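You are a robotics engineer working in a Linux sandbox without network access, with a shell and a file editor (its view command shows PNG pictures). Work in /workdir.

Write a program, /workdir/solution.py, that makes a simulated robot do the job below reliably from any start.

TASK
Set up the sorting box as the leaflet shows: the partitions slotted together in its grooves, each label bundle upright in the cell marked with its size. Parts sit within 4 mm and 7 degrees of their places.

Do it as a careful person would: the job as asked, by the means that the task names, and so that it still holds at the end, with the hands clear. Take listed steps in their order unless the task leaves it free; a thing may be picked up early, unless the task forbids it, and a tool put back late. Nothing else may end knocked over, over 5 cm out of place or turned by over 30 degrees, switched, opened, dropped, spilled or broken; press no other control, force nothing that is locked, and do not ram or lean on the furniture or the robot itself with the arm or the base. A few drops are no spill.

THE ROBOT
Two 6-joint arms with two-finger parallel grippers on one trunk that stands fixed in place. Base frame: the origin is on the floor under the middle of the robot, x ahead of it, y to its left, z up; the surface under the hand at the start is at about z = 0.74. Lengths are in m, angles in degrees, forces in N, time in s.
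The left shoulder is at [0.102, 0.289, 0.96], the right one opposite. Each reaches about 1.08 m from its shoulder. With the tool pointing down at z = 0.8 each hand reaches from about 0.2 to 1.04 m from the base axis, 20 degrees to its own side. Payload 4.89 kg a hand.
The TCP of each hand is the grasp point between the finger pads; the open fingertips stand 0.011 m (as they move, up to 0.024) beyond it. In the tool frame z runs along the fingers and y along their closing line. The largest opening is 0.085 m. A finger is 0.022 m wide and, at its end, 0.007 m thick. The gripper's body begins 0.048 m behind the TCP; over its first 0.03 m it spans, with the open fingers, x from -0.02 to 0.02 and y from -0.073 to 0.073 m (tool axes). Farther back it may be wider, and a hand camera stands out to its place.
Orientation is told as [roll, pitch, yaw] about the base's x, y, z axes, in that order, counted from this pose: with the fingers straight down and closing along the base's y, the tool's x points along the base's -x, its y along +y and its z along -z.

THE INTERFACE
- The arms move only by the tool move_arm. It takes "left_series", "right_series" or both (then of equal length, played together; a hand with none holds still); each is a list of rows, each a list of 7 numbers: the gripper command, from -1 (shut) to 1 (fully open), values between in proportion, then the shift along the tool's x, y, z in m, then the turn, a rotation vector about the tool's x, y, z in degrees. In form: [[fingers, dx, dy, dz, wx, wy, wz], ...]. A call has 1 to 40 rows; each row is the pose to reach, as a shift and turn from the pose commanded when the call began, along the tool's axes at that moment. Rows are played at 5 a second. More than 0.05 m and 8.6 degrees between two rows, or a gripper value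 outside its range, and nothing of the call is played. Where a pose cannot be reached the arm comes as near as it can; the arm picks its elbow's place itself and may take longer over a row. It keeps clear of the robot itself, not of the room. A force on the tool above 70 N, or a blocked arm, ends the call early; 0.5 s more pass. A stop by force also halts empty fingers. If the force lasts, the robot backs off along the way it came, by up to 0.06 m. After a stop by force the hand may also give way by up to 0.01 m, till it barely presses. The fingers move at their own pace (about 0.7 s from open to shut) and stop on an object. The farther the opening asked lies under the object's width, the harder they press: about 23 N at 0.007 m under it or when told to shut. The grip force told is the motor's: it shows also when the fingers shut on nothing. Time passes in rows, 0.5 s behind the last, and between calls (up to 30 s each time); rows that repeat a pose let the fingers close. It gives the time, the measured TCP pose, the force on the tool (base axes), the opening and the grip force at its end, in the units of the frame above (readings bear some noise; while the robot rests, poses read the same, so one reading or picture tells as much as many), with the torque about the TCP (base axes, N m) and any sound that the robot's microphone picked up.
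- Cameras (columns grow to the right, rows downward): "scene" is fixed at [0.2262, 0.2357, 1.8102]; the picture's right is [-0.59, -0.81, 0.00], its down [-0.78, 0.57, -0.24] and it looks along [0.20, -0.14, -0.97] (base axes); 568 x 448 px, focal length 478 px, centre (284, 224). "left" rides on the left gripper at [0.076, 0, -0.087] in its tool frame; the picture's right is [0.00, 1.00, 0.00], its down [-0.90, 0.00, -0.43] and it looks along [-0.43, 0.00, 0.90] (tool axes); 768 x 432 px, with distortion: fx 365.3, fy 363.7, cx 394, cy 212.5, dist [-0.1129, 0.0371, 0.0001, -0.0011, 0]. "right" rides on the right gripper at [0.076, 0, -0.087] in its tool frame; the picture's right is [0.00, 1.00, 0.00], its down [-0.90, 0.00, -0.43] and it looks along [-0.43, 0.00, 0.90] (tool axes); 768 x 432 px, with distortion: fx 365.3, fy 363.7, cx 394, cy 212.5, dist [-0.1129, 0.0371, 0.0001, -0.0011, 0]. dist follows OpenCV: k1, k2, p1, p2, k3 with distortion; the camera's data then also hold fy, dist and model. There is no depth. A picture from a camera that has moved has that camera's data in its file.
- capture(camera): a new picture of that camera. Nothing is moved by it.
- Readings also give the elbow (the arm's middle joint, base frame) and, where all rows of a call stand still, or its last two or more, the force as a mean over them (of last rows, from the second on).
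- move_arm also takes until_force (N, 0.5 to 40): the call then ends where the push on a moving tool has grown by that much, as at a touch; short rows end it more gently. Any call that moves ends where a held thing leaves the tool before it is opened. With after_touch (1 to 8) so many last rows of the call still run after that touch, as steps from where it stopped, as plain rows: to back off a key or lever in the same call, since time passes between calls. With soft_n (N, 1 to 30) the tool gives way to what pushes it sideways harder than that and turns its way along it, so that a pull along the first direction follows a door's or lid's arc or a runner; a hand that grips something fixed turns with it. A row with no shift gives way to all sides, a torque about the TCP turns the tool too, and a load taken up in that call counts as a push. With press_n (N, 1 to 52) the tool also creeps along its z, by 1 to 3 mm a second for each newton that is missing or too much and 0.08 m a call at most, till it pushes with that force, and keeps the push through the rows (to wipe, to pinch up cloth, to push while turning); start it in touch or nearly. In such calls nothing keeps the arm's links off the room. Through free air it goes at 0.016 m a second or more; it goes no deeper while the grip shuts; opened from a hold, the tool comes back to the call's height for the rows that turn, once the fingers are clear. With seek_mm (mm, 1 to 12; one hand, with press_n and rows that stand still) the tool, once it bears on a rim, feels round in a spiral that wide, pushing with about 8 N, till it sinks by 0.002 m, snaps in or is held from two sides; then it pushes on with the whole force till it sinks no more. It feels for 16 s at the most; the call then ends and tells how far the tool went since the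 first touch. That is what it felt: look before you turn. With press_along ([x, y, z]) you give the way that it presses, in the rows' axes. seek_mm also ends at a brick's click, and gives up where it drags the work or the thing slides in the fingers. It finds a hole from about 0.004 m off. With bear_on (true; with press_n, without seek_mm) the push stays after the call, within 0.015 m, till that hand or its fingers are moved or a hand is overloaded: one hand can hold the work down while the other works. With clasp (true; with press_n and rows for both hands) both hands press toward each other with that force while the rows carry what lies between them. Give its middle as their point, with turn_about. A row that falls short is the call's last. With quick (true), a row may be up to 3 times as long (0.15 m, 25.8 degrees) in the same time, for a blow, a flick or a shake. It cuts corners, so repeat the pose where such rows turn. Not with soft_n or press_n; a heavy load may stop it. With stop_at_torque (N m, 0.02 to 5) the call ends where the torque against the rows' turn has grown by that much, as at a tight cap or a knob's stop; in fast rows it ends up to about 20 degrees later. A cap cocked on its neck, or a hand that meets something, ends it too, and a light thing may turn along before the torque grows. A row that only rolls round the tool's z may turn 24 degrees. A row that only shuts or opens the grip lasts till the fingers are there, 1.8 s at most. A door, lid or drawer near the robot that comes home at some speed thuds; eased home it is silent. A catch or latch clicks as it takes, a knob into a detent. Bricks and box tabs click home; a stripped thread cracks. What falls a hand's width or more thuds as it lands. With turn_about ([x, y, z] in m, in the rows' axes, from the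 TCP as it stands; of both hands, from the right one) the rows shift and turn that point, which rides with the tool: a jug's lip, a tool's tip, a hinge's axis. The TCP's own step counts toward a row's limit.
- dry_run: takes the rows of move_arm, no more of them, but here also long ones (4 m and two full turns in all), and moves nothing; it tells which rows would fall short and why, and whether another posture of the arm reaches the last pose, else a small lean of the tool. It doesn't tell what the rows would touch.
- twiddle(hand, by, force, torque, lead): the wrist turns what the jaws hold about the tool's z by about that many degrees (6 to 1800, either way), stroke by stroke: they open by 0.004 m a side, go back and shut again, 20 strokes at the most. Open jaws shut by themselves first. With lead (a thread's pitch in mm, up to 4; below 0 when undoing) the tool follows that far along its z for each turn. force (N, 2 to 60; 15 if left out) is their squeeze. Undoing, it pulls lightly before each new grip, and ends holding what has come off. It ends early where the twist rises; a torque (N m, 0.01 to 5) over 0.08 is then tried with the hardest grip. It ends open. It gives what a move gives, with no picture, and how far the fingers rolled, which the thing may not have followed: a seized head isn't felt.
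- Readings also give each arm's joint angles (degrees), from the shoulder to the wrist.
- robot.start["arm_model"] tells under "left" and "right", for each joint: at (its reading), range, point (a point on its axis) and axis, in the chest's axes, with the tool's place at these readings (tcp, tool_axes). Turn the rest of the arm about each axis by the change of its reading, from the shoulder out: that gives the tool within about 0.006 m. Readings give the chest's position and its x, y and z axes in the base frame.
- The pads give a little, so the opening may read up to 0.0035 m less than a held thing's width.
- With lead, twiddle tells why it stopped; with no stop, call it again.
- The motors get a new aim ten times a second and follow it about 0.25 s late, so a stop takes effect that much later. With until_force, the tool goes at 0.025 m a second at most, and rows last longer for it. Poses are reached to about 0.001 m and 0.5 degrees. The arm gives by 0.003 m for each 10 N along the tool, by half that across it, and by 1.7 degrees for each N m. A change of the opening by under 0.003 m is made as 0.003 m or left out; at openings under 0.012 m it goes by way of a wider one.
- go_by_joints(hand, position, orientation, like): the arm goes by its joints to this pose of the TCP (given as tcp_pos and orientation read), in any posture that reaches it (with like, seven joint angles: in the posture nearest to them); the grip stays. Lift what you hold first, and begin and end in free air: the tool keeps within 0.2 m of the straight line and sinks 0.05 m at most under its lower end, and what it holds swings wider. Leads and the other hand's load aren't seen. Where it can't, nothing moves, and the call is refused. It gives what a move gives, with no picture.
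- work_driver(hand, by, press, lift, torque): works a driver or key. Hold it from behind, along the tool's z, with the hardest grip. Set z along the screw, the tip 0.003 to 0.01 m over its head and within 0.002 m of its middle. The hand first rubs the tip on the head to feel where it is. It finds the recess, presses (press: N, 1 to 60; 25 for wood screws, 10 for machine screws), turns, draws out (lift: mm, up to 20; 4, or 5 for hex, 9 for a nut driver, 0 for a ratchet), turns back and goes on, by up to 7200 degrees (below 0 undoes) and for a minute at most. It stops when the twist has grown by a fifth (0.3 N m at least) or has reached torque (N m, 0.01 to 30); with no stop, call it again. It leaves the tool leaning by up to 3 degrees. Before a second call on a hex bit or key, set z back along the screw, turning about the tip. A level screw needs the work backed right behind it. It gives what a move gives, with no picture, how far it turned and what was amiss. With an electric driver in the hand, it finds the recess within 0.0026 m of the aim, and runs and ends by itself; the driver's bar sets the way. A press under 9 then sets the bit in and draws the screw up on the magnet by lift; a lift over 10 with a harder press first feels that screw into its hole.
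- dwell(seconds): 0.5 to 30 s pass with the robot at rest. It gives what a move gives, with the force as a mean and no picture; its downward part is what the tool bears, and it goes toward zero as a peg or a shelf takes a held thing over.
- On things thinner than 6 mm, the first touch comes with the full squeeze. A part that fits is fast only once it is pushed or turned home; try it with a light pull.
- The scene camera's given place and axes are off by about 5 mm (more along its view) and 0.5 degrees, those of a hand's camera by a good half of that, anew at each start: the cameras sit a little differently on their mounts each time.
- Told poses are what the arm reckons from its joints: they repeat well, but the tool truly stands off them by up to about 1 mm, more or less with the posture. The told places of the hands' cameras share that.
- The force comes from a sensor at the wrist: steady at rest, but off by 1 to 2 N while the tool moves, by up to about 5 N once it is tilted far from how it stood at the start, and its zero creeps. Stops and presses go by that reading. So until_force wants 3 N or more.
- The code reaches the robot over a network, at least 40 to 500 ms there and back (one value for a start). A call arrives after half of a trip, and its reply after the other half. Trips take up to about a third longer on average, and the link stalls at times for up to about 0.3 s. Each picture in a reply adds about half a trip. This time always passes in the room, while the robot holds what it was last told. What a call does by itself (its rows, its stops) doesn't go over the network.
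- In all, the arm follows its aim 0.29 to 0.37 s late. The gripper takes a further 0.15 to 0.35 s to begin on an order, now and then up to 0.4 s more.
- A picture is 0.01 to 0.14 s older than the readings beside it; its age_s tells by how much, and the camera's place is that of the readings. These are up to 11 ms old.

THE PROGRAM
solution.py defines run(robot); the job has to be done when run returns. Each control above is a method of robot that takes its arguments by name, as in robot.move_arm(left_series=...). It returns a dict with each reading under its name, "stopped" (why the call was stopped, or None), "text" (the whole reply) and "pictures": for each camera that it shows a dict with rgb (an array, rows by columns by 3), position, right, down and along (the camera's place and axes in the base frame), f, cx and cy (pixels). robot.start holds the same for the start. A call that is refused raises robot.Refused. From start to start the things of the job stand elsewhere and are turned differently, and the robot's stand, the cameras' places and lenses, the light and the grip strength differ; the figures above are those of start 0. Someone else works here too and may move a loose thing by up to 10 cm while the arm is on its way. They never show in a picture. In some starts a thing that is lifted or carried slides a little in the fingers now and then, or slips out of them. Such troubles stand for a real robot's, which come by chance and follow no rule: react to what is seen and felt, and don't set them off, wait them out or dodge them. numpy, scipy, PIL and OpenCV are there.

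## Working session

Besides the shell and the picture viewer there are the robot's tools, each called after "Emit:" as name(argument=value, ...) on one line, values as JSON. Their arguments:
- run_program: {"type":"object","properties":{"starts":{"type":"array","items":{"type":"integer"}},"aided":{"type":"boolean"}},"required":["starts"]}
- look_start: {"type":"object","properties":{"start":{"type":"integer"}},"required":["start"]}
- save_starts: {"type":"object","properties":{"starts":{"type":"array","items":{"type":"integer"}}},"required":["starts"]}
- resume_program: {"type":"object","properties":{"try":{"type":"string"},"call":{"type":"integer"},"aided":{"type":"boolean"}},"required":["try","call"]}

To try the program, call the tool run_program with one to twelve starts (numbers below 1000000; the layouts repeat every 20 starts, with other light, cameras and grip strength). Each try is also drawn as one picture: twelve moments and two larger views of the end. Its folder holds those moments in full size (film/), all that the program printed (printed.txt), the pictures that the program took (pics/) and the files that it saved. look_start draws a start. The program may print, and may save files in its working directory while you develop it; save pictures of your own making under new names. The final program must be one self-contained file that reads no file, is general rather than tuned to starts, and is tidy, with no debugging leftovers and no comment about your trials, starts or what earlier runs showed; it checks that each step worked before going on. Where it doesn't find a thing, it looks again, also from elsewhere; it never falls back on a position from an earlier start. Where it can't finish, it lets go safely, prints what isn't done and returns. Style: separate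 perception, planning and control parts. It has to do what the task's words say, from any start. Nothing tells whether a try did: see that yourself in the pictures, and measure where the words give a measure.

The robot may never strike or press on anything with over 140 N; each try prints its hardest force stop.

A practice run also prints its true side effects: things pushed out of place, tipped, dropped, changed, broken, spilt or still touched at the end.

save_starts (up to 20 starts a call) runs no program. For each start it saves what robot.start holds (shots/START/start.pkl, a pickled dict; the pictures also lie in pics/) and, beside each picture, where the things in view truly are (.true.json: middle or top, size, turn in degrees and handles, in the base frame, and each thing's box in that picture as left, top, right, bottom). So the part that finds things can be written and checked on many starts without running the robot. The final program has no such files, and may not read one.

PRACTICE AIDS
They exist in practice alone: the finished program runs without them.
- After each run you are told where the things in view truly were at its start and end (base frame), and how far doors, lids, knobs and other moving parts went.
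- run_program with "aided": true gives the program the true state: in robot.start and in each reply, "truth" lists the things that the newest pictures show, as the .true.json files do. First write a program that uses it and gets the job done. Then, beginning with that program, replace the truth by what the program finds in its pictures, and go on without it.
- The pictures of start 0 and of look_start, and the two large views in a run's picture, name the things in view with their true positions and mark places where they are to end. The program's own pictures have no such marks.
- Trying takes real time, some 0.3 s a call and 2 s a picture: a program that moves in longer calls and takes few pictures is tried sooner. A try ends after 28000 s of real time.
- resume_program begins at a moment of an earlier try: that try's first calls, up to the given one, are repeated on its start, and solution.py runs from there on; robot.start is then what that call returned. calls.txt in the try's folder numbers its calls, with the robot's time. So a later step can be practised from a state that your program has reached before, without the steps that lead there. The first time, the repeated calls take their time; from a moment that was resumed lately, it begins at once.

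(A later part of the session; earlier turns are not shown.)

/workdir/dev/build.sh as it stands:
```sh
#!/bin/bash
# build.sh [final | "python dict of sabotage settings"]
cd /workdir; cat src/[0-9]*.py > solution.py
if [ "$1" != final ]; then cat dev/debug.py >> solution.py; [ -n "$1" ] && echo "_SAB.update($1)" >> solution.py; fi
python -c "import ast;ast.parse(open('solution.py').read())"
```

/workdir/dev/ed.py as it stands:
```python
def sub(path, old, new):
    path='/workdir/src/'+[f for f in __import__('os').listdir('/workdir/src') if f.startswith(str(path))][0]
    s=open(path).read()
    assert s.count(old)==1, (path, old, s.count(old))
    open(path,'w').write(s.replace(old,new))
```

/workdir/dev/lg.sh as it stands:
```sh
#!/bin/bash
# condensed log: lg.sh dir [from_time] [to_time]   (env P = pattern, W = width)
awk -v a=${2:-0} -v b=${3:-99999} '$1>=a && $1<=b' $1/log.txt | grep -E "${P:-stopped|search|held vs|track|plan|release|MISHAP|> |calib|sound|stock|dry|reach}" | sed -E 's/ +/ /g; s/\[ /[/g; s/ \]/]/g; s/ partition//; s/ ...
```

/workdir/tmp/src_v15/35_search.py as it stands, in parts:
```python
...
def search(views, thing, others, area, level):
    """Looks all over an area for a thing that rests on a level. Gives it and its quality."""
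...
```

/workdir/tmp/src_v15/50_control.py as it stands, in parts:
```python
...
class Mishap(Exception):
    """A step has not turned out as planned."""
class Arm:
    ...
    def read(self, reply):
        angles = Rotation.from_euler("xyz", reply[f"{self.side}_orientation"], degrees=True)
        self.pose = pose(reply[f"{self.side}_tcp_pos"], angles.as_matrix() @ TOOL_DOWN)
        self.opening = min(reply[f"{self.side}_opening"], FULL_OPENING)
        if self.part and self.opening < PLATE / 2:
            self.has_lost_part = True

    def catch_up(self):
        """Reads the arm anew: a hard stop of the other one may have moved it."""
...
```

Emit:
run_program(starts=[325,340,344,348,349,350,351,352,353,354])

```text
start 325: the program ran to its end; ended at 309 s after 113 calls; force stops 0; side effects: none; picture: runs/032_start325/film.png
truly, at the start (base frame, m): long partition middle [0.555, 0.268, 0.766], turned -90.0 degrees; cross partition middle [0.48, 0.268, 0.77], turned -90.0 degrees; cross partition middle [0.405, 0.268, 0.77], turned -90.0 degrees; label bundle middle [0.36, 0.041, 0.773], turned 46.0 degrees; label bundle middle [0.598, 0.056, 0.773], turned -151.0 degrees; label bundle middle [0.589, -0.081, 0.773], turned 139.0 degrees; label bundle middle [0.365, 0.254, 0.773], turned 72.0 degrees; label bundle middle [0.433, -0.028, 0.773], turned -171.0 degrees; label bundle middle [0.358, -0.037, 0.773], turned 31.0 degrees; folded teal t-shirt middle [0.485, 0.486, 0.77], turned -89.0 degrees; sorting box middle [0.48, 0.105, 0.772], turned -90.0 degrees; folded teal t-shirt middle [0.491, 0.491, 0.75], turned -91.0 degrees; sorting board middle [0.475, 0.11, 0.749], turned -90.0 degrees; sorting box leaflet middle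 [0.793, 0.11, 0.873], turned -80.0 degrees; red t-shirt middle [0.635, -0.278, 0.767], its own corners (two of the hem, then the upper outer ends) [[0.724, -0.258, 0.746], [0.654, -0.199, 0.759], [0.58, -0.19, 0.755], [0.67, -0.379, 0.745]], the middle of its top edge [0.528, -0.245, 0.758], 24% lying open; shirt tray middle [0.52, -0.285, 0.76], turned -90.0 degrees
truly, at the end (base frame, m): long partition middle [0.481, 0.103, 0.778], turned -89.0 degrees; cross partition middle [0.48, 0.268, 0.77], turned -90.0 degrees; cross partition middle [0.405, 0.268, 0.77], turned -90.0 degrees; label bundle middle [0.36, 0.041, 0.773], turned 46.0 degrees; label bundle middle [0.598, 0.056, 0.773], turned -151.0 degrees; label bundle middle [0.589, -0.081, 0.773], turned 139.0 degrees; label bundle middle [0.365, 0.254, 0.773], turned 72.0 degrees; label bundle middle [0.433, -0.028, 0.773], turned -171.0 degrees; label bundle middle [0.358, -0.037, 0.773], turned 31.0 degrees
SABOTAGE long partition lift 0.59
Trying again: the long partition has slipped out of the fingers.
Giving up: test ends.
Not in place: left cross partition, right cross partition, bundle S, bundle M, bundle L, bundle XL, bundle XXL, bundle XXXL
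calls 113 pics 30 cpu 58

start 340: the program ran to its end; ended at 214 s after 89 calls; force stops 0; side effects: none; picture: runs/032_start340/film.png
truly, at the start (base frame, m): long partition middle [0.505, 0.218, 0.766], turned -90.0 degrees; cross partition middle [0.43, 0.218, 0.77], turned -90.0 degrees; cross partition middle [0.355, 0.218, 0.77], turned -90.0 degrees; label bundle middle [0.554, 0.111, 0.773], turned -98.0 degrees; label bundle middle [0.53, 0.01, 0.773], turned -154.0 degrees; label bundle middle [0.534, -0.173, 0.773], turned -54.0 degrees; label bundle middle [0.322, 0.141, 0.773], turned 175.0 degrees; label bundle middle [0.273, -0.003, 0.77], turned -35.0 degrees; label bundle middle [0.319, -0.153, 0.773], turned 45.0 degrees; folded teal t-shirt middle [0.435, 0.436, 0.77], turned -89.0 degrees; sorting box leaflet middle [0.733, 0.048, 0.873], turned -100.0 degrees; folded teal t-shirt middle [0.441, 0.441, 0.75], turned -91.0 degrees; sorting box middle [0.43, 0.055, 0.772], turned -90.0 degrees; red t-shirt middle [0.585, -0.328, 0.767], its own corners (two of the hem, then the upper outer ends) [[0.674, -0.308, 0.746], [0.604, -0.249, 0.759], [0.53, -0.24, 0.755], [0.62, -0.429, 0.745]], the middle of its top edge [0.478, -0.295, 0.758], 24% lying open; sorting board middle [0.425, 0.06, 0.749], turned -90.0 degrees; shirt tray middle [0.47, -0.335, 0.76], turned -90.0 degrees
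truly, at the end (base frame, m): long partition middle [0.43, 0.054, 0.778], turned -90.0 degrees; cross partition middle [0.43, 0.218, 0.77], turned -90.0 degrees; cross partition middle [0.355, 0.218, 0.77], turned -90.0 degrees; label bundle middle [0.554, 0.111, 0.773], turned -98.0 degrees; label bundle middle [0.53, 0.01, 0.773], turned -154.0 degrees; label bundle middle [0.534, -0.173, 0.773], turned -54.0 degrees; label bundle middle [0.322, 0.141, 0.773], turned 175.0 degrees; label bundle middle [0.273, -0.003, 0.77], turned -35.0 degrees
SABOTAGE long partition lift 0.55
Trying again: the long partition has slipped out of the fingers.
Giving up: test ends.
Not in place: left cross partition, right cross partition, bundle S, bundle M, bundle L, bundle XL, bundle XXL, bundle XXXL
calls 89 pics 28 cpu 46

start 344: the program ran to its end; ended at 1050 s after 468 calls; force stops 0; side effects: sort long is still touched; picture: runs/032_start344/film.png
truly, at the start (base frame, m): long partition middle [0.505, 0.168, 0.766], turned -90.0 degrees; cross partition middle [0.43, 0.168, 0.77], turned -90.0 degrees; cross partition middle [0.355, 0.168, 0.77], turned -90.0 degrees; label bundle middle [0.545, 0.032, 0.773], turned 156.0 degrees; label bundle middle [0.558, -0.157, 0.773], turned 108.0 degrees; label bundle middle [0.502, -0.223, 0.773], turned 72.0 degrees; label bundle middle [0.416, -0.124, 0.773], turned 89.0 degrees; label bundle middle [0.234, -0.21, 0.755], turned -69.0 degrees; label bundle middle [0.316, -0.003, 0.773], turned 59.0 degrees; red t-shirt middle [0.585, -0.378, 0.767], its own corners (two of the hem, then the upper outer ends) [[0.674, -0.358, 0.746], [0.604, -0.299, 0.759], [0.53, -0.29, 0.755], [0.62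, -0.479, 0.745]], the middle of its top edge [0.478, -0.345, 0.758], 24% lying open; shirt tray middle [0.47, -0.385, 0.76], turned -90.0 degrees; sorting box middle [0.43, 0.005, 0.772], turned -90.0 degrees; yellow t-shirt middle [0.36, -0.377, 0.766], its own corners (two of the hem, then the upper outer ends) [[0.416, -0.332, 0.76], [0.413, -0.364, 0.745], [0.357, -0.349, 0.745], [0.414, -0.481, 0.745]], the middle of its top edge [0.326, -0.393, 0.748], 23% lying open; sorting box leaflet middle [0.711, 0.041, 0.873], turned -94.0 degrees; sorting board middle [0.425, 0.01, 0.749], turned -90.0 degrees; folded teal t-shirt middle [0.435, 0.386, 0.77], turned -89.0 degrees
truly, at the end (base frame, m): long partition middle [0.285, -0.859, 1.161], turned 120.0 degrees; cross partition middle [0.43, 0.168, 0.77], turned -90.0 degrees; cross partition middle [0.355, 0.168, 0.77], turned -90.0 degrees; label bundle middle [0.345, -0.179, 0.773], turned 180.0 degrees; label bundle middle [0.558, -0.157, 0.773], turned 108.0 degrees; label bundle middle [0.502, -0.223, 0.773], turned 72.0 degrees; label bundle middle [0.416, -0.124, 0.773], turned 89.0 degrees; label bundle middle [0.234, -0.21, 0.755], turned -69.0 degrees; label bundle middle [0.316, -0.003, 0.773], turned 59.0 degrees
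SABOTAGE long partition lift 0.18
Trying again: the long partition has slipped out of the fingers.
Trying again: the long partition has slipped out of the fingers.
The long partition is not to be found.
The long partition is not to be found.
Giving up: the long partition could not be put in.
Not in place: long partition, left cross partition, right cross partition, bundle S, bundle M, bundle L, bundle XL, bundle XXL, bundle XXXL
calls 468 pics 160 cpu 232

start 348: the program ran to its end; ended at 271 s after 107 calls; force stops 0; side effects: none; picture: runs/032_start348/film.png
truly, at the start (base frame, m): long partition middle [0.505, 0.118, 0.766], turned -90.0 degrees; cross partition middle [0.43, 0.118, 0.77], turned -90.0 degrees; cross partition middle [0.355, 0.118, 0.77], turned -90.0 degrees; label bundle middle [0.42, -0.2, 0.773], turned 107.0 degrees; label bundle middle [0.558, -0.194, 0.773], turned -83.0 degrees; label bundle middle [0.327, -0.118, 0.773], turned 151.0 degrees; label bundle middle [0.489, -0.258, 0.773], turned 121.0 degrees; label bundle middle [0.321, -0.031, 0.773], turned -156.0 degrees; label bundle middle [0.266, -0.268, 0.769], turned 172.0 degrees; red t-shirt middle [0.586, -0.427, 0.767], its own corners (two of the hem, then the upper outer ends) [[0.675, -0.408, 0.746], [0.604, -0.349, 0.759], [0.53, -0.34, 0.755], [0.621, -0.529, 0.745]], the middle of its top edge [0.478, -0.395, 0.758], 24% lying open; shirt tray middle [0.47, -0.435, 0.76], turned -90.0 degrees; sorting box leaflet middle [0.716, -0.07, 0.873], turned -83.0 degrees; yellow t-shirt middle [0.36, -0.427, 0.766], its own corners (two of the hem, then the upper outer ends) [[0.416, -0.382, 0.76], [0.414, -0.414, 0.745], [0.357, -0.399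, 0.745], [0.414, -0.531, 0.745]], the middle of its top edge [0.326, -0.443, 0.748], 23% lying open; folded teal t-shirt middle [0.435, 0.336, 0.77], turned -89.0 degrees; folded teal t-shirt middle [0.441, 0.342, 0.75], turned -91.0 degrees; sorting box middle [0.43, -0.045, 0.772], turned -90.0 degrees
truly, at the end (base frame, m): long partition middle [0.43, -0.047, 0.778], turned -90.0 degrees; cross partition middle [0.43, 0.118, 0.77], turned -90.0 degrees; cross partition middle [0.355, 0.118, 0.77], turned -90.0 degrees; label bundle middle [0.42, -0.2, 0.773], turned 107.0 degrees; label bundle middle [0.558, -0.194, 0.773], turned -83.0 degrees; label bundle middle [0.327, -0.118, 0.773], turned 151.0 degrees; label bundle middle [0.489, -0.258, 0.773], turned 121.0 degrees; label bundle middle [0.321, -0.031, 0.773], turned -156.0 degrees; label bundle middle [0.265, -0.268, 0.769], turned 172.0 degrees
SABOTAGE long partition lift 0.3
Trying again: the long partition has slipped out of the fingers.
Giving up: test ends.
Not in place: left cross partition, right cross partition, bundle S, bundle M, bundle L, bundle XL, bundle XXL, bundle XXXL
calls 107 pics 30 cpu 54

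start 349: the program ran to its end; ended at 368 s after 137 calls; force stops 0; side effects: none; picture: runs/032_start349/film.png
truly, at the start (base frame, m): long partition middle [0.505, 0.168, 0.766], turned -90.0 degrees; cross partition middle [0.43, 0.168, 0.77], turned -90.0 degrees; cross partition middle [0.355, 0.168, 0.77], turned -90.0 degrees; label bundle middle [0.336, -0.164, 0.773], turned -10.0 degrees; label bundle middle [0.269, -0.036, 0.769], turned 14.0 degrees; label bundle middle [0.51, -0.018, 0.773], turned 95.0 degrees; label bundle middle [0.276, -0.1, 0.771], turned 144.0 degrees; label bundle middle [0.551, 0.056, 0.773], turned 95.0 degrees; label bundle middle [0.414, -0.186, 0.773], turned 148.0 degrees; red t-shirt middle [0.585, -0.378, 0.767], its own corners (two of the hem, then the upper outer ends) [[0.674, -0.358, 0.746], [0.604, -0.299, 0.759], [0.53, -0.29, 0.755], [0.62, -0.479, 0.745]], the middle of its top edge [0.478, -0.345, 0.758], 24% lying open; sorting box leaflet middle [0.708, 0.063, 0.873], turned -95.0 degrees; sorting box middle [0.43, 0.005, 0.772], turned -90.0 degrees; folded teal t-shirt middle [0.435, 0.386, 0.77], turned -89.0 degrees; shirt tray middle [0.47, -0.385, 0.76], turned -90.0 degrees; sorting board middle [0.425, 0.01, 0.749], turned -90.0 degrees; folded teal t-shirt middle [0.441, 0.391, 0.75], turned -91.0 degrees
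truly, at the end (base frame, m): long partition middle [0.43, 0.007, 0.778], turned -90.0 degrees; cross partition middle [0.43, 0.168, 0.77], turned -90.0 degrees; cross partition middle [0.355, 0.168, 0.77], turned -90.0 degrees; label bundle middle [0.336, -0.164, 0.773], turned -10.0 degrees; label bundle middle [0.269, -0.036, 0.769], turned 14.0 degrees; label bundle middle [0.51, -0.018, 0.773], turned 95.0 degrees; label bundle middle [0.276, -0.1, 0.771], turned 144.0 degrees; label bundle middle [0.496, -0.134, 0.773], turned 180.0 degrees; label bundle middle [0.414, -0.186, 0.773], turned 148.0 degrees
SABOTAGE long partition lift 0.31
Trying again: the long partition has slipped out of the fingers.
Giving up: test ends.
Not in place: left cross partition, right cross partition, bundle S, bundle M, bundle L, bundle XL, bundle XXL, bundle XXXL
calls 137 pics 34 cpu 64

start 350: the program ran to its end; ended at 218 s after 89 calls; force stops 0; side effects: none; picture: runs/032_start350/film.png
truly, at the start (base frame, m): long partition middle [0.505, 0.118, 0.766], turned -90.0 degrees; cross partition middle [0.43, 0.118, 0.77], turned -90.0 degrees; cross partition middle [0.355, 0.118, 0.77], turned -90.0 degrees; label bundle middle [0.532, -0.195, 0.773], turned -148.0 degrees; label bundle middle [0.386, -0.25, 0.773], turned -97.0 degrees; label bundle middle [0.305, -0.227, 0.773], turned 127.0 degrees; label bundle middle [0.276, -0.137, 0.771], turned -142.0 degrees; label bundle middle [0.411, -0.174, 0.773], turned 176.0 degrees; label bundle middle [0.512, -0.076, 0.773], turned -171.0 degrees; red t-shirt middle [0.585, -0.428, 0.767], its own corners (two of the hem, then the upper outer ends) [[0.674, -0.408, 0.746], [0.604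, -0.349, 0.759], [0.53, -0.34, 0.755], [0.62, -0.529, 0.745]], the middle of its top edge [0.478, -0.395, 0.758], 24% lying open; folded teal t-shirt middle [0.435, 0.336, 0.77], turned -89.0 degrees; folded teal t-shirt middle [0.441, 0.341, 0.75], turned -91.0 degrees; shirt tray middle [0.47, -0.435, 0.76], turned -90.0 degrees; sorting box middle [0.43, -0.045, 0.772], turned -90.0 degrees; label feeder middle [0.576, -0.685, 0.777], turned -90.0 degrees; sorting board middle [0.425, -0.04, 0.749], turned -90.0 degrees
truly, at the end (base frame, m): long partition middle [0.431, -0.044, 0.778], turned -90.0 degrees; cross partition middle [0.431, 0.118, 0.77], turned -90.0 degrees; cross partition middle [0.356, 0.118, 0.77], turned -90.0 degrees; label bundle middle [0.532, -0.195, 0.773], turned -148.0 degrees; label bundle middle [0.386, -0.25, 0.773], turned -97.0 degrees; label bundle middle [0.305, -0.227, 0.773], turned 127.0 degrees; label bundle middle [0.276, -0.137, 0.771], turned -142.0 degrees; label bundle middle [0.411, -0.174, 0.773], turned 176.0 degrees; label bundle middle [0.512, -0.076, 0.773], turned -172.0 degrees
SABOTAGE long partition lift 0.5
Trying again: the long partition has slipped out of the fingers.
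Giving up: test ends.
Not in place: left cross partition, right cross partition, bundle S, bundle M, bundle L, bundle XL, bundle XXL, bundle XXXL
calls 89 pics 28 cpu 47

start 351: the program ran to its end; ended at 214 s after 88 calls; force stops 0; side effects: none; picture: runs/032_start351/film.png
truly, at the start (base frame, m): long partition middle [0.605, 0.118, 0.766], turned -90.0 degrees; cross partition middle [0.53, 0.118, 0.77], turned -90.0 degrees; cross partition middle [0.455, 0.118, 0.77], turned -90.0 degrees; label bundle middle [0.658, -0.038, 0.773], turned 127.0 degrees; label bundle middle [0.485, -0.266, 0.773], turned -173.0 degrees; label bundle middle [0.368, -0.08, 0.77], turned 25.0 degrees; label bundle middle [0.398, -0.218, 0.773], turned 117.0 degrees; label bundle middle [0.438, -0.011, 0.773], turned 52.0 degrees; label bundle middle [0.63, -0.24, 0.773], turned -145.0 degrees; red t-shirt middle [0.685, -0.428, 0.767], its own corners (two of the hem, then the upper outer ends) [[0.774, -0.408, 0.746], [0.704, -0.349, 0.759], [0.63, -0.34, 0.755], [0.72, -0.529, 0.745]], the middle of its top edge [0.578, -0.395, 0.758], 24% lying open; shirt tray middle [0.57, -0.435, 0.76], turned -90.0 degrees; yellow t-shirt middle [0.46, -0.427, 0.766], its own corners (two of the hem, then the upper outer ends) [[0.516, -0.382, 0.76], [0.513, -0.414, 0.745], [0.457, -0.399, 0.745], [0.514, -0.531, 0.745]], the middle of its top edge [0.426, -0.443, 0.748], 23% lying open; sorting box middle [0.53, -0.045, 0.772], turned -90.0 degrees; sorting board middle [0.525, -0.04, 0.749], turned -90.0 degrees; label feeder middle [0.676, -0.685, 0.777], turned -90.0 degrees; sorting box leaflet middle [0.845, -0.051, 0.873], turned -92.0 degrees
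truly, at the end (base frame, m): long partition middle [0.53, -0.044, 0.778], turned -90.0 degrees; cross partition middle [0.53, 0.118, 0.77], turned -90.0 degrees; cross partition middle [0.455, 0.118, 0.77], turned -90.0 degrees; label bundle middle [0.658, -0.038, 0.773], turned 127.0 degrees; label bundle middle [0.485, -0.266, 0.773], turned -173.0 degrees; label bundle middle [0.368, -0.081, 0.77], turned 25.0 degrees; label bundle middle [0.398, -0.218, 0.773], turned 117.0 degrees; label bundle middle [0.438, -0.011, 0.773], turned 52.0 degrees; label bundle middle [0.63, -0.24, 0.773], turned -145.0 degrees
SABOTAGE long partition lift 0.33
Trying again: the long partition has slipped out of the fingers.
Giving up: test ends.
Not in place: left cross partition, right cross partition, bundle S, bundle M, bundle L, bundle XL, bundle XXL, bundle XXXL
calls 88 pics 28 cpu 48

start 352: the program ran to its end; ended at 378 s after 152 calls; force stops 0; side effects: none; picture: runs/032_start352/film.png
truly, at the start (base frame, m): long partition middle [0.555, 0.118, 0.766], turned -90.0 degrees; cross partition middle [0.48, 0.118, 0.77], turned -90.0 degrees; cross partition middle [0.405, 0.118, 0.77], turned -90.0 degrees; label bundle middle [0.387, -0.273, 0.773], turned 118.0 degrees; label bundle middle [0.461, -0.232, 0.773], turned -16.0 degrees; label bundle middle [0.612, -0.081, 0.773], turned -78.0 degrees; label bundle middle [0.344, -0.191, 0.773], turned -177.0 degrees; label bundle middle [0.388, -0.069, 0.773], turned -163.0 degrees; label bundle middle [0.542, -0.234, 0.773], turned -90.0 degrees; red t-shirt middle [0.635, -0.428, 0.767], its own corners (two of the hem, then the upper outer ends) [[0.724, -0.408, 0.746],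 [0.654, -0.349, 0.759], [0.58, -0.34, 0.755], [0.67, -0.529, 0.745]], the middle of its top edge [0.528, -0.395, 0.758], 24% lying open; shirt tray middle [0.52, -0.435, 0.76], turned -90.0 degrees; sorting box middle [0.48, -0.045, 0.772], turned -90.0 degrees; yellow t-shirt middle [0.41, -0.427, 0.766], its own corners (two of the hem, then the upper outer ends) [[0.466, -0.382, 0.76], [0.463, -0.414, 0.745], [0.407, -0.399, 0.745], [0.464, -0.531, 0.745]], the middle of its top edge [0.376, -0.443, 0.748], 23% lying open; sorting board middle [0.475, -0.04, 0.749], turned -90.0 degrees; sorting box leaflet middle [0.792, -0.045, 0.873], turned -98.0 degrees; folded teal t-shirt middle [0.485, 0.336, 0.77], turned -89.0 degrees
truly, at the end (base frame, m): long partition middle [0.481, -0.044, 0.778], turned 90.0 degrees; cross partition middle [0.48, 0.118, 0.77], turned -90.0 degrees; cross partition middle [0.405, 0.118, 0.77], turned -90.0 degrees; label bundle middle [0.387, -0.273, 0.773], turned 118.0 degrees; label bundle middle [0.461, -0.232, 0.773], turned -16.0 degrees; label bundle middle [0.612, -0.081, 0.773], turned -78.0 degrees; label bundle middle [0.344, -0.191, 0.773], turned -177.0 degrees; label bundle middle [0.388, -0.069, 0.773], turned -163.0 degrees; label bundle middle [0.542, -0.234, 0.773], turned -90.0 degrees
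SABOTAGE long partition lift 0.39
Trying again: the long partition has slipped out of the fingers.
Trying again: the fingers have missed the long partition.
Giving up: test ends.
Not in place: left cross partition, right cross partition, bundle S, bundle M, bundle L, bundle XL, bundle XXL, bundle XXXL
calls 152 pics 42 cpu 88

start 353: the program ran to its end; ended at 233 s after 88 calls; force stops 0; side effects: none; picture: runs/032_start353/film.png
truly, at the start (base frame, m): long partition middle [0.555, 0.168, 0.766], turned -90.0 degrees; cross partition middle [0.48, 0.168, 0.77], turned -90.0 degrees; cross partition middle [0.405, 0.168, 0.77], turned -90.0 degrees; label bundle middle [0.407, -0.222, 0.773], turned -43.0 degrees; label bundle middle [0.587, -0.047, 0.773], turned 31.0 degrees; label bundle middle [0.576, -0.119, 0.773], turned -93.0 degrees; label bundle middle [0.347, -0.115, 0.773], turned -112.0 degrees; label bundle middle [0.497, -0.175, 0.773], turned -50.0 degrees; label bundle middle [0.324, 0.05, 0.77], turned -52.0 degrees; folded teal t-shirt middle [0.485, 0.386, 0.77], turned -89.0 degrees; folded teal t-shirt middle [0.491, 0.391, 0.75], turned -91.0 degrees; sorting box middle [0.48, 0.005, 0.772], turned -90.0 degrees; sorting box leaflet middle [0.741, 0.054, 0.873], turned -89.0 degrees; sorting board middle [0.475, 0.01, 0.749], turned -90.0 degrees; red t-shirt middle [0.635, -0.378, 0.767], its own corners (two of the hem, then the upper outer ends) [[0.724, -0.358, 0.746], [0.654, -0.299, 0.759], [0.58, -0.29, 0.755], [0.67, -0.479, 0.745]], the middle of its top edge [0.528, -0.345, 0.758], 24% lying open; yellow t-shirt middle [0.41, -0.377, 0.766], its own corners (two of the hem, then the upper outer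 ends) [[0.466, -0.332, 0.76], [0.463, -0.364, 0.745], [0.407, -0.349, 0.745], [0.464, -0.481, 0.745]], the middle of its top edge [0.376, -0.393, 0.748], 23% lying open
truly, at the end (base frame, m): long partition middle [0.48, 0.006, 0.778], turned -90.0 degrees; cross partition middle [0.48, 0.168, 0.77], turned -90.0 degrees; cross partition middle [0.405, 0.168, 0.77], turned -90.0 degrees; label bundle middle [0.407, -0.222, 0.773], turned -43.0 degrees; label bundle middle [0.587, -0.047, 0.773], turned 31.0 degrees; label bundle middle [0.576, -0.119, 0.773], turned -93.0 degrees; label bundle middle [0.347, -0.115, 0.773], turned -112.0 degrees; label bundle middle [0.497, -0.175, 0.773], turned -50.0 degrees; label bundle middle [0.324, 0.05, 0.77], turned -52.0 degrees
SABOTAGE long partition lift 0.16
Trying again: the long partition has slipped out of the fingers.
Giving up: test ends.
Not in place: left cross partition, right cross partition, bundle S, bundle M, bundle L, bundle XL, bundle XXL, bundle XXXL
calls 88 pics 28 cpu 48

start 354: the program ran to its end; ended at 244 s after 99 calls; force stops 0; side effects: none; picture: runs/032_start354/film.png
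truly, at the start (base frame, m): long partition middle [0.555, 0.168, 0.766], turned -90.0 degrees; cross partition middle [0.48, 0.168, 0.77], turned -90.0 degrees; cross partition middle [0.405, 0.168, 0.77], turned -90.0 degrees; label bundle middle [0.597, -0.137, 0.773], turned 108.0 degrees; label bundle middle [0.414, -0.225, 0.773], turned 122.0 degrees; label bundle middle [0.386, -0.146, 0.773], turned -166.0 degrees; label bundle middle [0.37, 0.031, 0.773], turned -121.0 degrees; label bundle middle [0.515, -0.167, 0.773], turned 116.0 degrees; label bundle middle [0.354, 0.158, 0.773], turned -131.0 degrees; folded teal t-shirt middle [0.485, 0.386, 0.77], turned -89.0 degrees; folded teal t-shirt middle [0.491, 0.391, 0.75], turned -91.0 degrees; sorting box leaflet middle [0.765, -0.033, 0.873], turned -92.0 degrees; sorting box middle [0.48, 0.005, 0.772], turned -90.0 degrees; sorting board middle [0.475, 0.01, 0.749], turned -90.0 degrees; red t-shirt middle [0.635, -0.378, 0.767], its own corners (two of the hem, then the upper outer ends) [[0.724, -0.358, 0.746], [0.654, -0.299, 0.759], [0.58, -0.29, 0.755], [0.67, -0.479, 0.745]], the middle of its top edge [0.528, -0.345, 0.758], 24% lying open; yellow t-shirt middle [0.41, -0.377, 0.766], its own corners (two of the hem, then the upper outer ends) [[0.466, -0.332, 0.76], [0.463, -0.364, 0.745], [0.407, -0.349, 0.745], [0.464, -0.481, 0.745]], the middle of its top edge [0.376, -0.393, 0.748], 23% lying open
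truly, at the end (base frame, m): long partition middle [0.48, 0.002, 0.778], turned -90.0 degrees; cross partition middle [0.48, 0.168, 0.77], turned -90.0 degrees; cross partition middle [0.405, 0.168, 0.77], turned -90.0 degrees; label bundle middle [0.597, -0.137, 0.773], turned 108.0 degrees; label bundle middle [0.414, -0.225, 0.773], turned 122.0 degrees; label bundle middle [0.386, -0.146, 0.773], turned -166.0 degrees; label bundle middle [0.37, 0.031, 0.773], turned -121.0 degrees; label bundle middle [0.515, -0.167, 0.773], turned 116.0 degrees; label bundle middle [0.354, 0.158, 0.773], turned -131.0 degrees
SABOTAGE long partition lift 0.44
Trying again: the long partition has slipped out of the fingers.
Giving up: test ends.
Not in place: left cross partition, right cross partition, bundle S, bundle M, bundle L, bundle XL, bundle XXL, bundle XXXL
calls 99 pics 32 cpu 64
```

```bash
cd /workdir; P="plan|MISHAP|> |search_f|r rows" W=180 dev/lg.sh runs/032_start344 220 330 | grep -v "look_at" | head -40; P="plan|MISHAP|> |search_f|r rows [0-9]+ feel|r rows 5 " W=180 dev/lg.sh runs/032_start352 100 330 | grep -v "look_at" | head -30; python dev/t40.py | grep 032_; ls runs/032_start344/film
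```

```text
 226.7 #93 r rows 21 at [489.7 -45.7 939.7] off [-0.9 2. -1.1] [-0.1 -0. -0.1] op 54.0 F [-0.6 -0.4 0.7] j7 -40 
 229.0 #94 r rows 8 at [535.4 97.4 836.4] off [-1.4 1.8 -1.5] [-0.1 -0.1 -0.] op 54.0 F [-0.3 -0.1 0.6] j7 -56 
 231.3 #95 r rows 3 at [536.4 96.7 834.5] off [-0.7 0.5 0.2] [-0.1 -0.1 -0.] op 54.4 F [-0.4 -0.5 1.3] j7 -56 
 234.1 #96 r rows 10 feel at [536.6 96.5 810.7] off [-0.5 0.3 0.] [-0.1 -0.1 -0.] op 54.0 F [-0.6 0. 0.9] j7 -56 
 237.2 #97 r rows 12 feel at [530.5 96.4 775.] off [-0.4 -0.2 -2.8] [-0. -0.1 -0.] op 54.0 F [-1. -0.5 2.4] j7 -56 STOP12 force on the tool changed by as mu
 238.5 #98 r rows 3 at [530.6 96.4 775.1] off [-0. -0.1 -0.5] [-0.1 0. -0.] op 54.0 F [-1. -0.2 2.] j7 -56 
 240.9 #99 r rows 5 at [531.3 96.5 775.9] off [-0.1 -0.6 -1.3] [0.4 -0.1 -0.] op 34.0 F [1.7 1.3 5.] j7 -56 
 243.1 #100 r rows 7 at [530.3 96.4 793.9] off [0. 0.1 1.] [0.3 0. 0.] op 34.0 F [-0.8 -0.3 0.] j7 -56 
 245.5 #101 r rows 11 at [530.6 96.3 959.4] off [0.1 -0.8 4.2] [0.2 0. 0.] op 2.8 F [-0.7 0.2 0.5] j7 -56 STOP9 held thing left the tool; the comma
 245.5 MISHAP the long has slipped out of the fingers
 245.5 > recover
 247.7 > look_round long
 252.7 #104 r rows 21 at [295.3 -656.7 1161.6] off [-0.4 0.1 -0.1] [-0. 0.1 -0.] op 2.8 F [0.1 -0.2 0.1] j7 -32 
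 254.6 #105 r rows 6 at [250.5 -800. 1200.2] off [-0.2 0.4 -0.2] [-0.1 0.2 -0.2] op 2.8 F [0.4 0.7 0.4] j7 -22 
 278.4 search_fallen long q0.37 [626.2 208.9 817.1] [-108.5 -118.9 -67.] dbg7
 278.4 > search_for long
 278.4 > survey
 100.2 > look_round long
 117.8 search_fallen long q1.09 [556.3 124. 763.5] [-84.1 -83.8 58.] dbg3
 117.8 > fetch long
 137.2 plan left long None
 143.8 plan right long ('grasp', '[74. -16.8 15.9] [-0. -113.3 -139.9]', 34, 54, 'cost 7.8', False)
 143.8 > pick right long
 162.3 #65 r rows 10 feel at [534.5 198.3 811.] off [0. -1.1 0.2] [0.2 0. 0.2] op 53.8 F [-0.5 -0.2 0.8] j7 -45 
 165.2 #66 r rows 12 feel at [538.9 198.2 775.8] off [0.1 -0.8 -3.3] [0.1 0. 0.2] op 54.2 F [-0.7 0. 2.1] j7 -46 STOP12 force on the tool changed by as mu
 168.9 #68 r rows 5 at [538.5 198.1 775.8] off [0.1 0.4 0.1] [0.2 -0. 0.] op 0.0 F [-0.5 0. 1.7] j7 -46 
 171.2 #69 r rows 5 at [539.1 198.3 776.] off [-0.1 -0.3 -0.1] [0.2 -0. 0.] op 54.2 F [-0.9 -0.3 1.8] j7 -46 
 173.0 MISHAP the fingers have missed the long
 173.0 > recover
 178.8 #74 r rows 5 at [533.7 198. 889.4] off [0.3 0.3 -0.] [0.2 -0. 0.] op 53.8 F [0.1 -0.2 0.2] j7 -45 
 178.8 > survey
 211.0 > fetch long
 234.5 > look_round long
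 252.5 search_fallen long q1.06 [528. 124.7 751.6] [69.2 -68.8 -69.6] dbg7
 252.5 plan left long None
 271.1 plan right long ('grasp', '[74. -17. 23.3] [-90. -0.2 -0.2]', 34, 54, 'cost 5.7', False)
 271.1 > pick right long
 283.8 #111 r rows 9 feel at [511.4 198.7 810.] off [0. -0. 0.] [-0.1 0. -0.1] op 53.8 F [-0.1 0.5 0.6] j7 -46 
 286.8 #112 r rows 12 feel at [511.3 198.7 770.9] off [0. -0.2 0.1] [-0.1 0. -0.1] op 53.8 F [0.2 -0.1 0.7] j7 -46 
 290.3 #114 r rows 5 at [511.7 198.7 772.2] off [0. -0.5 0.1] [0. 0. -0.] op 33.9 F [0.2 0.1 1.1] j7 -46 
 295.2 > hand_over
 318.8 #126 r rows 5 at [524.3 -16. 1016.7] off [-0.3 0.4 0.2] [-0.1 -0. 0.4] op 44.1 F [-2.2 0.7 -0.1] j7 17 
 322.2 > insert
032_start325 169.4 long  w 34 askew 6 tilt 20 cost 11.7 op 33.8 ok
032_start344 212.7 long  w 34 askew 6 tilt 16 cost 7.6 op 34.0  the long partition has slip
032_start349 235.3 long  w 34 askew 6 tilt 17 cost 9.4 op 34.0 ok
032_start352 143.8 long  w 34 askew 12 tilt 20 cost 7.8 op 0.0  the fingers have missed the
00_0s.png
01_55s.png
02_81s.png
03_134s.png
04_176s.png
05_255s.png
06_328s.png
07_461s.png
08_574s.png
09_795s.png
10_937s.png
11_1050s.png
```

View /workdir/runs/032_start344/film.png

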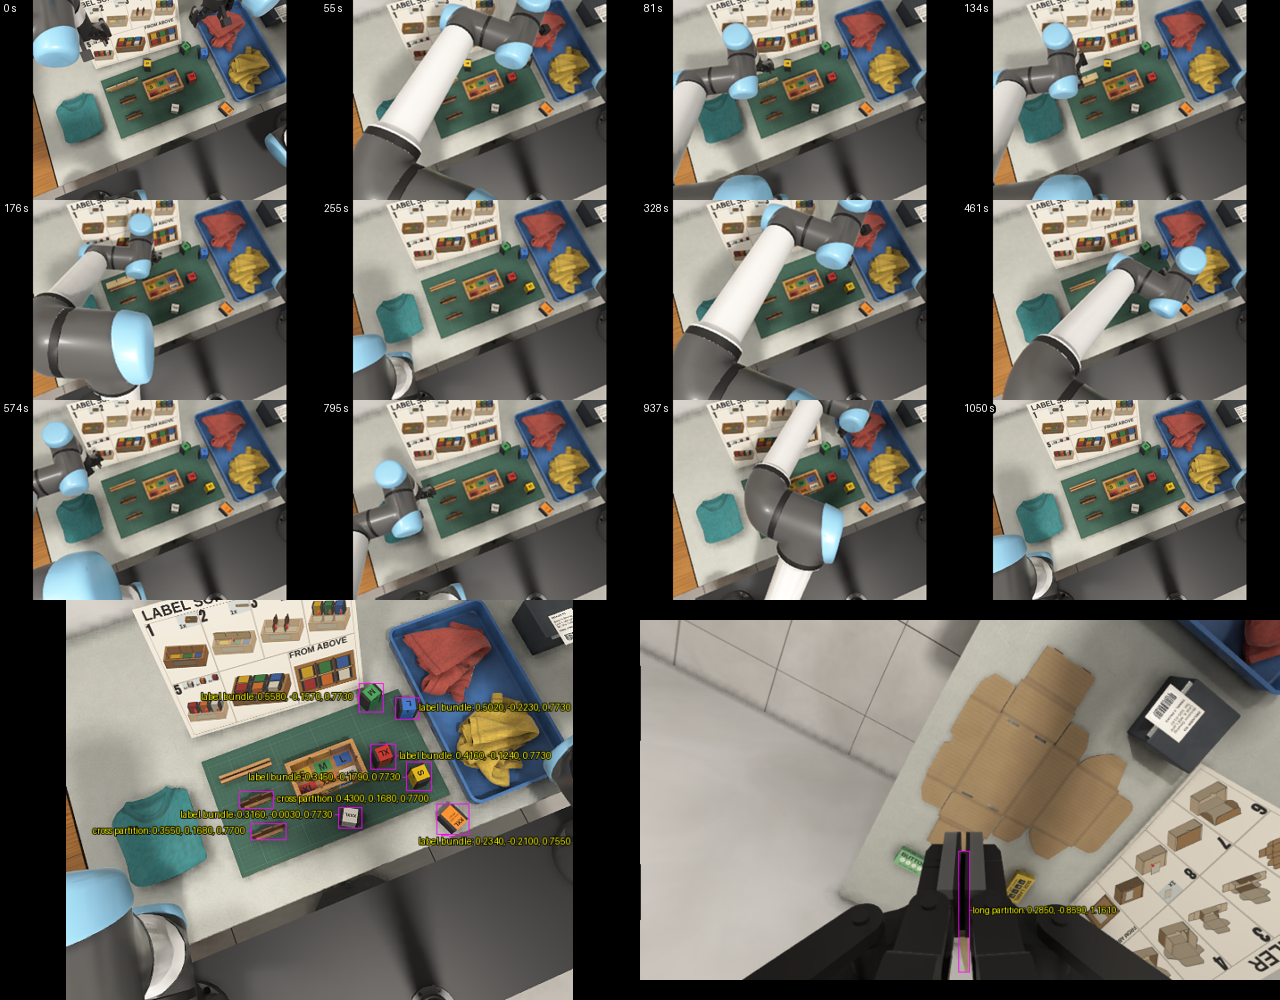

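```bash
cd /workdir; grep -h "left the tool" runs/0*/log.txt | sed -E 's/.* op +([0-9.]+) .*/\1/' | sort -n | uniq -c; grep -H "left the tool" runs/0*/log.txt | grep -vE "op +0\.[0-9]" | sed -E 's/ +/ /g' | cut -c1-200; grep -rh "left the tool" runs/0*/printed.txt runs/0*/calls.txt | head -3; grep -B1 "MISHAP.*slipped" runs/0*/log.txt | grep "#" | grep -v "SABOTAGE\|left the tool" | sed -E 's/ +/ /g' | cut -c1-200
```

```text
     84 0.0
      1 2.8
      1 5.0
      1 8.8
      1 18.1
      1 22.0
      1 30.7
      1 30.8
      1 84.8
runs/017_start26/log.txt: 178.2 #75 l rows 7 at [ 464.5 -104.7 827.3] off [ 0.2 0.4 -0. ] [ 0.1 -0. -0.1] op 30.7 F [-0.2 0.3 -0.5] j7 -45 stopped in row 7 (left hand): the held thing left the tool; t
runs/017_start26/log.txt: 253.1 #112 l rows 6 at [ 458.7 -185.3 882.7] off [ 0.9 -0.6 -15.9] [ 0. 0.1 -0. ] op 5.0 F [ 0.1 0.6 -0.1] j7 -44 stopped in row 4 (left hand): the held thing left the tool; 
runs/017_start33/log.txt:1469.0 #652 l rows 21 at [ 416.4 -149.8 888.8] off [11.1 -5. 11. ] [ -4.1 -4.5 -12.9] op 18.1 F [-2.2 1.3 0. ] j7 -16 stopped in row 19 (left hand): the held thing left the to
runs/019_start63/log.txt: 528.9 #242 l rows 21 at [ 329.2 -245.7 888.7] off [-0.1 0.1 0.2] [0. 0.1 0.4] op 30.8 F [-0.7 0.2 0.2] j7 -117 stopped in row 21 (left hand): the held thing left the tool; th
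runs/020_start93/log.txt: 498.8 #204 l rows 1 at [ 449.9 125.8 1039.7] off [-0.9 -0. 0.2] [-0.1 -0.2 -0.3] op 84.8 F [-0.5 -4.9 -0.5] j7 -90 stopped in row 1 (right hand): the held thing left the tool
runs/023_start206/log.txt: 968.3 #422 l rows 21 at [396.1 54.4 888.6] off [ -95.2 90.7 -122.9] [ 0. -0.2 130.8] op 8.8 F [ 1.9 -1.4 -0.1] j7 -50 stopped in row 5 (left hand): the held thing left the t
runs/024_start231/log.txt:1085.2 #400 l rows 17 feel at [ 549.4 -193.6 826.1] off [-0.1 -0.3 -7.5] [ 0. 0.1 -0.3] op 22.0 F [ 1. -0.6 -0.3] j7 132 stopped in row 14 (left hand): the held thing left th
runs/032_start344/log.txt: 245.5 #101 r rows 11 at [530.6 96.3 959.4] off [ 0.1 -0.8 4.2] [0.2 0. 0. ] op 2.8 F [-0.7 0.2 0.5] j7 -56 stopped in row 9 (right hand): the held thing left the tool; the c
```

```bash
cd /workdir; python - <<'EOF'
exec(open('/workdir/dev/ed.py').read())
sub(50,'''                self.has_lost_part = True
                raise Mishap(f"the {self.part.name} has slipped out of the fingers")
''','''                raise Mishap(f"the {self.part.name} has slipped from the grasp")
''')
EOF
python - <<'EOF'
import re,glob,collections
n=0
for f in sorted(glob.glob('/workdir/runs/0[1-9]*_start*/log.txt')):
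    L=open(f).read().split('\n'); ph=None; out=[]
    for i,l in enumerate(L):
        m=re.search(r' > (\w+)',l)
        if m: ph=m[1]; k=0
        if ' rows ' in l: k=k+1 if ph else 0
        if 'left the tool' in l and 'MISHAP' in L[i+1] and 'slipped' in L[i+1]:
            z=re.search(r'at \[ *([-\d.]+) +([-\d.]+) +([-\d.]+)',l)
            out.append('%s:%s z%.0f%s'%(re.search(r'the (.*) has',L[i+1])[1].replace(' partition','').replace('bundle ',''),ph,float(z[3]),'(R)' if ' r rows' in l else ''))
    n+=1
    if out: print(f[14:26],out)
print(n)
EOF
```

```text
014_start48/ ['XXL:insert z890']
015_start48/ ['right cross:survey z1138']
016_start48/ ['XXL:survey z992', 'XXL:survey z992']
017_start21/ ['long:hand_over z938(R)']
017_start33/ ['long:pick z814', 'long:pick z813', 'right cross:pick z889', 'right cross:insert z958']
018_start30/ ['long:pick z914']
018_start38/ ['right cross:pick z889', 'XXXL:pick z889']
019_start60/ ['right cross:insert z890', 'M:pick z828']
019_start63/ ['right cross:insert z888', 'M:set_down z889', 'XL:insert z889']
019_start67/ ['left cross:insert z889']
019_start79/ ['left cross:insert z890']
020_start89/ ['right cross:insert z882']
020_start91/ ['right cross:insert z900', 'XL:insert z889']
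020_start96/ ['M:pick z890']
021_start93/ ['right cross:insert z906', 'XXL:set_down z852', 'XXXL:insert z889']
022_start100 ['long:pick z904', 'XXXL:insert z889']
022_start103 ['XXXL:pick z882']
022_start105 ['L:pick z887']
022_start106 ['long:hand_over z998(R)']
022_start108 ['long:pick z814']
023_start100 ['left cross:survey z992']
023_start103 ['right cross:survey z992', 'right cross:pick z889(R)']
023_start206 ['left cross:pick z830', 'left cross:insert z966', 'L:insert z890', 'XL:set_down z889']
024_start227 ['long:insert z868']
024_start230 ['left cross:pick z828', 'right cross:survey z992', 'M:pick z888']
024_start231 ['right cross:insert z880', 'S:insert z972', 'S:insert z889', 'S:set_down z826', 'L:pick z889']
024_start233 ['left cross:survey z1008', 'left cross:pick z882', 'left cross:set_down z889']
025_start227 ['left cross:survey z992', 'left cross:survey z992', 'left cross:survey z1018', 'XL:pick z827']
025_start233 ['M:survey z993']
025_start243 ['right cross:insert z880', 'M:survey z992']
026_start266 ['long:pick z886', 'long:inspect z905']
026_start268 ['left cross:pick z889']
026_start271 ['long:pick z904', 'long:pick z894(R)']
026_start279 ['right cross:pick z828']
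027_start304 ['left cross:pick z889', 'left cross:insert z890', 'L:insert z889']
027_start309 ['XL:insert z889']
027_start313 ['XL:insert z888']
027_start318 ['M:insert z889']
028_start313 ['right cross:pick z829']
028_start318 ['M:insert z888']
028_start321 ['right cross:insert z891', 'L:pick z890']
028_start325 ['long:pick z904', 'long:insert z924']
028_start330 ['XL:insert z862', 'XXL:pick z889']
028_start332 ['long:pick z878']
028_start334 ['long:insert z865']
028_start339 ['M:insert z889']
029_start325 ['left cross:insert z871']
032_start344 ['long:pick z959(R)']
147
```

```bash
cd /workdir; dev/build.sh "dict(partition=1,lift=1,share=(0.1,0.7),seed=6,stop=1)"
```

```text
(no output)
```

Emit:
run_program(starts=[344])

```text
start 344: the program ran to its end; ended at 272 s after 109 calls; force stops 0; side effects: none; picture: runs/033_start344/film.png
truly, at the start (base frame, m): long partition middle [0.505, 0.168, 0.766], turned -90.0 degrees; cross partition middle [0.43, 0.168, 0.77], turned -90.0 degrees; cross partition middle [0.355, 0.168, 0.77], turned -90.0 degrees; label bundle middle [0.545, 0.032, 0.773], turned 156.0 degrees; label bundle middle [0.558, -0.157, 0.773], turned 108.0 degrees; label bundle middle [0.502, -0.223, 0.773], turned 72.0 degrees; label bundle middle [0.416, -0.124, 0.773], turned 89.0 degrees; label bundle middle [0.234, -0.21, 0.755], turned -69.0 degrees; label bundle middle [0.316, -0.003, 0.773], turned 59.0 degrees; red t-shirt middle [0.585, -0.378, 0.767], its own corners (two of the hem, then the upper outer ends) [[0.674, -0.358, 0.746], [0.604, -0.299, 0.759], [0.53, -0.29, 0.755], [0.62, -0.479, 0.745]], the middle of its top edge [0.478, -0.345, 0.758], 24% lying open; shirt tray middle [0.47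, -0.385, 0.76], turned -90.0 degrees; sorting box middle [0.43, 0.005, 0.772], turned -90.0 degrees; yellow t-shirt middle [0.36, -0.377, 0.766], its own corners (two of the hem, then the upper outer ends) [[0.416, -0.332, 0.76], [0.413, -0.364, 0.745], [0.357, -0.349, 0.745], [0.414, -0.481, 0.745]], the middle of its top edge [0.326, -0.393, 0.748], 23% lying open; sorting box leaflet middle [0.711, 0.041, 0.873], turned -94.0 degrees; sorting board middle [0.425, 0.01, 0.749], turned -90.0 degrees; folded teal t-shirt middle [0.435, 0.386, 0.77], turned -89.0 degrees
truly, at the end (base frame, m): long partition middle [0.43, 0.005, 0.778], turned -90.0 degrees; cross partition middle [0.43, 0.168, 0.77], turned -90.0 degrees; cross partition middle [0.355, 0.168, 0.77], turned -90.0 degrees; label bundle middle [0.545, 0.032, 0.773], turned 156.0 degrees; label bundle middle [0.558, -0.157, 0.773], turned 108.0 degrees; label bundle middle [0.502, -0.223, 0.773], turned 72.0 degrees; label bundle middle [0.416, -0.124, 0.773], turned 89.0 degrees; label bundle middle [0.234, -0.21, 0.755], turned -69.0 degrees; label bundle middle [0.316, -0.003, 0.773], turned 59.0 degrees
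SABOTAGE long partition lift 0.18
Trying again: the long partition has slipped from the grasp.
Giving up: test ends.
Not in place: left cross partition, right cross partition, bundle S, bundle M, bundle L, bundle XL, bundle XXL, bundle XXXL
calls 109 pics 30 cpu 54
```

```bash
cd /workdir; dev/build.sh "dict(partition=0.9,lift=0.55,share=(0.05,0.9),seed=7,stop=3)"; cp -r src tmp/src_v16
```

```text
(no output)
```

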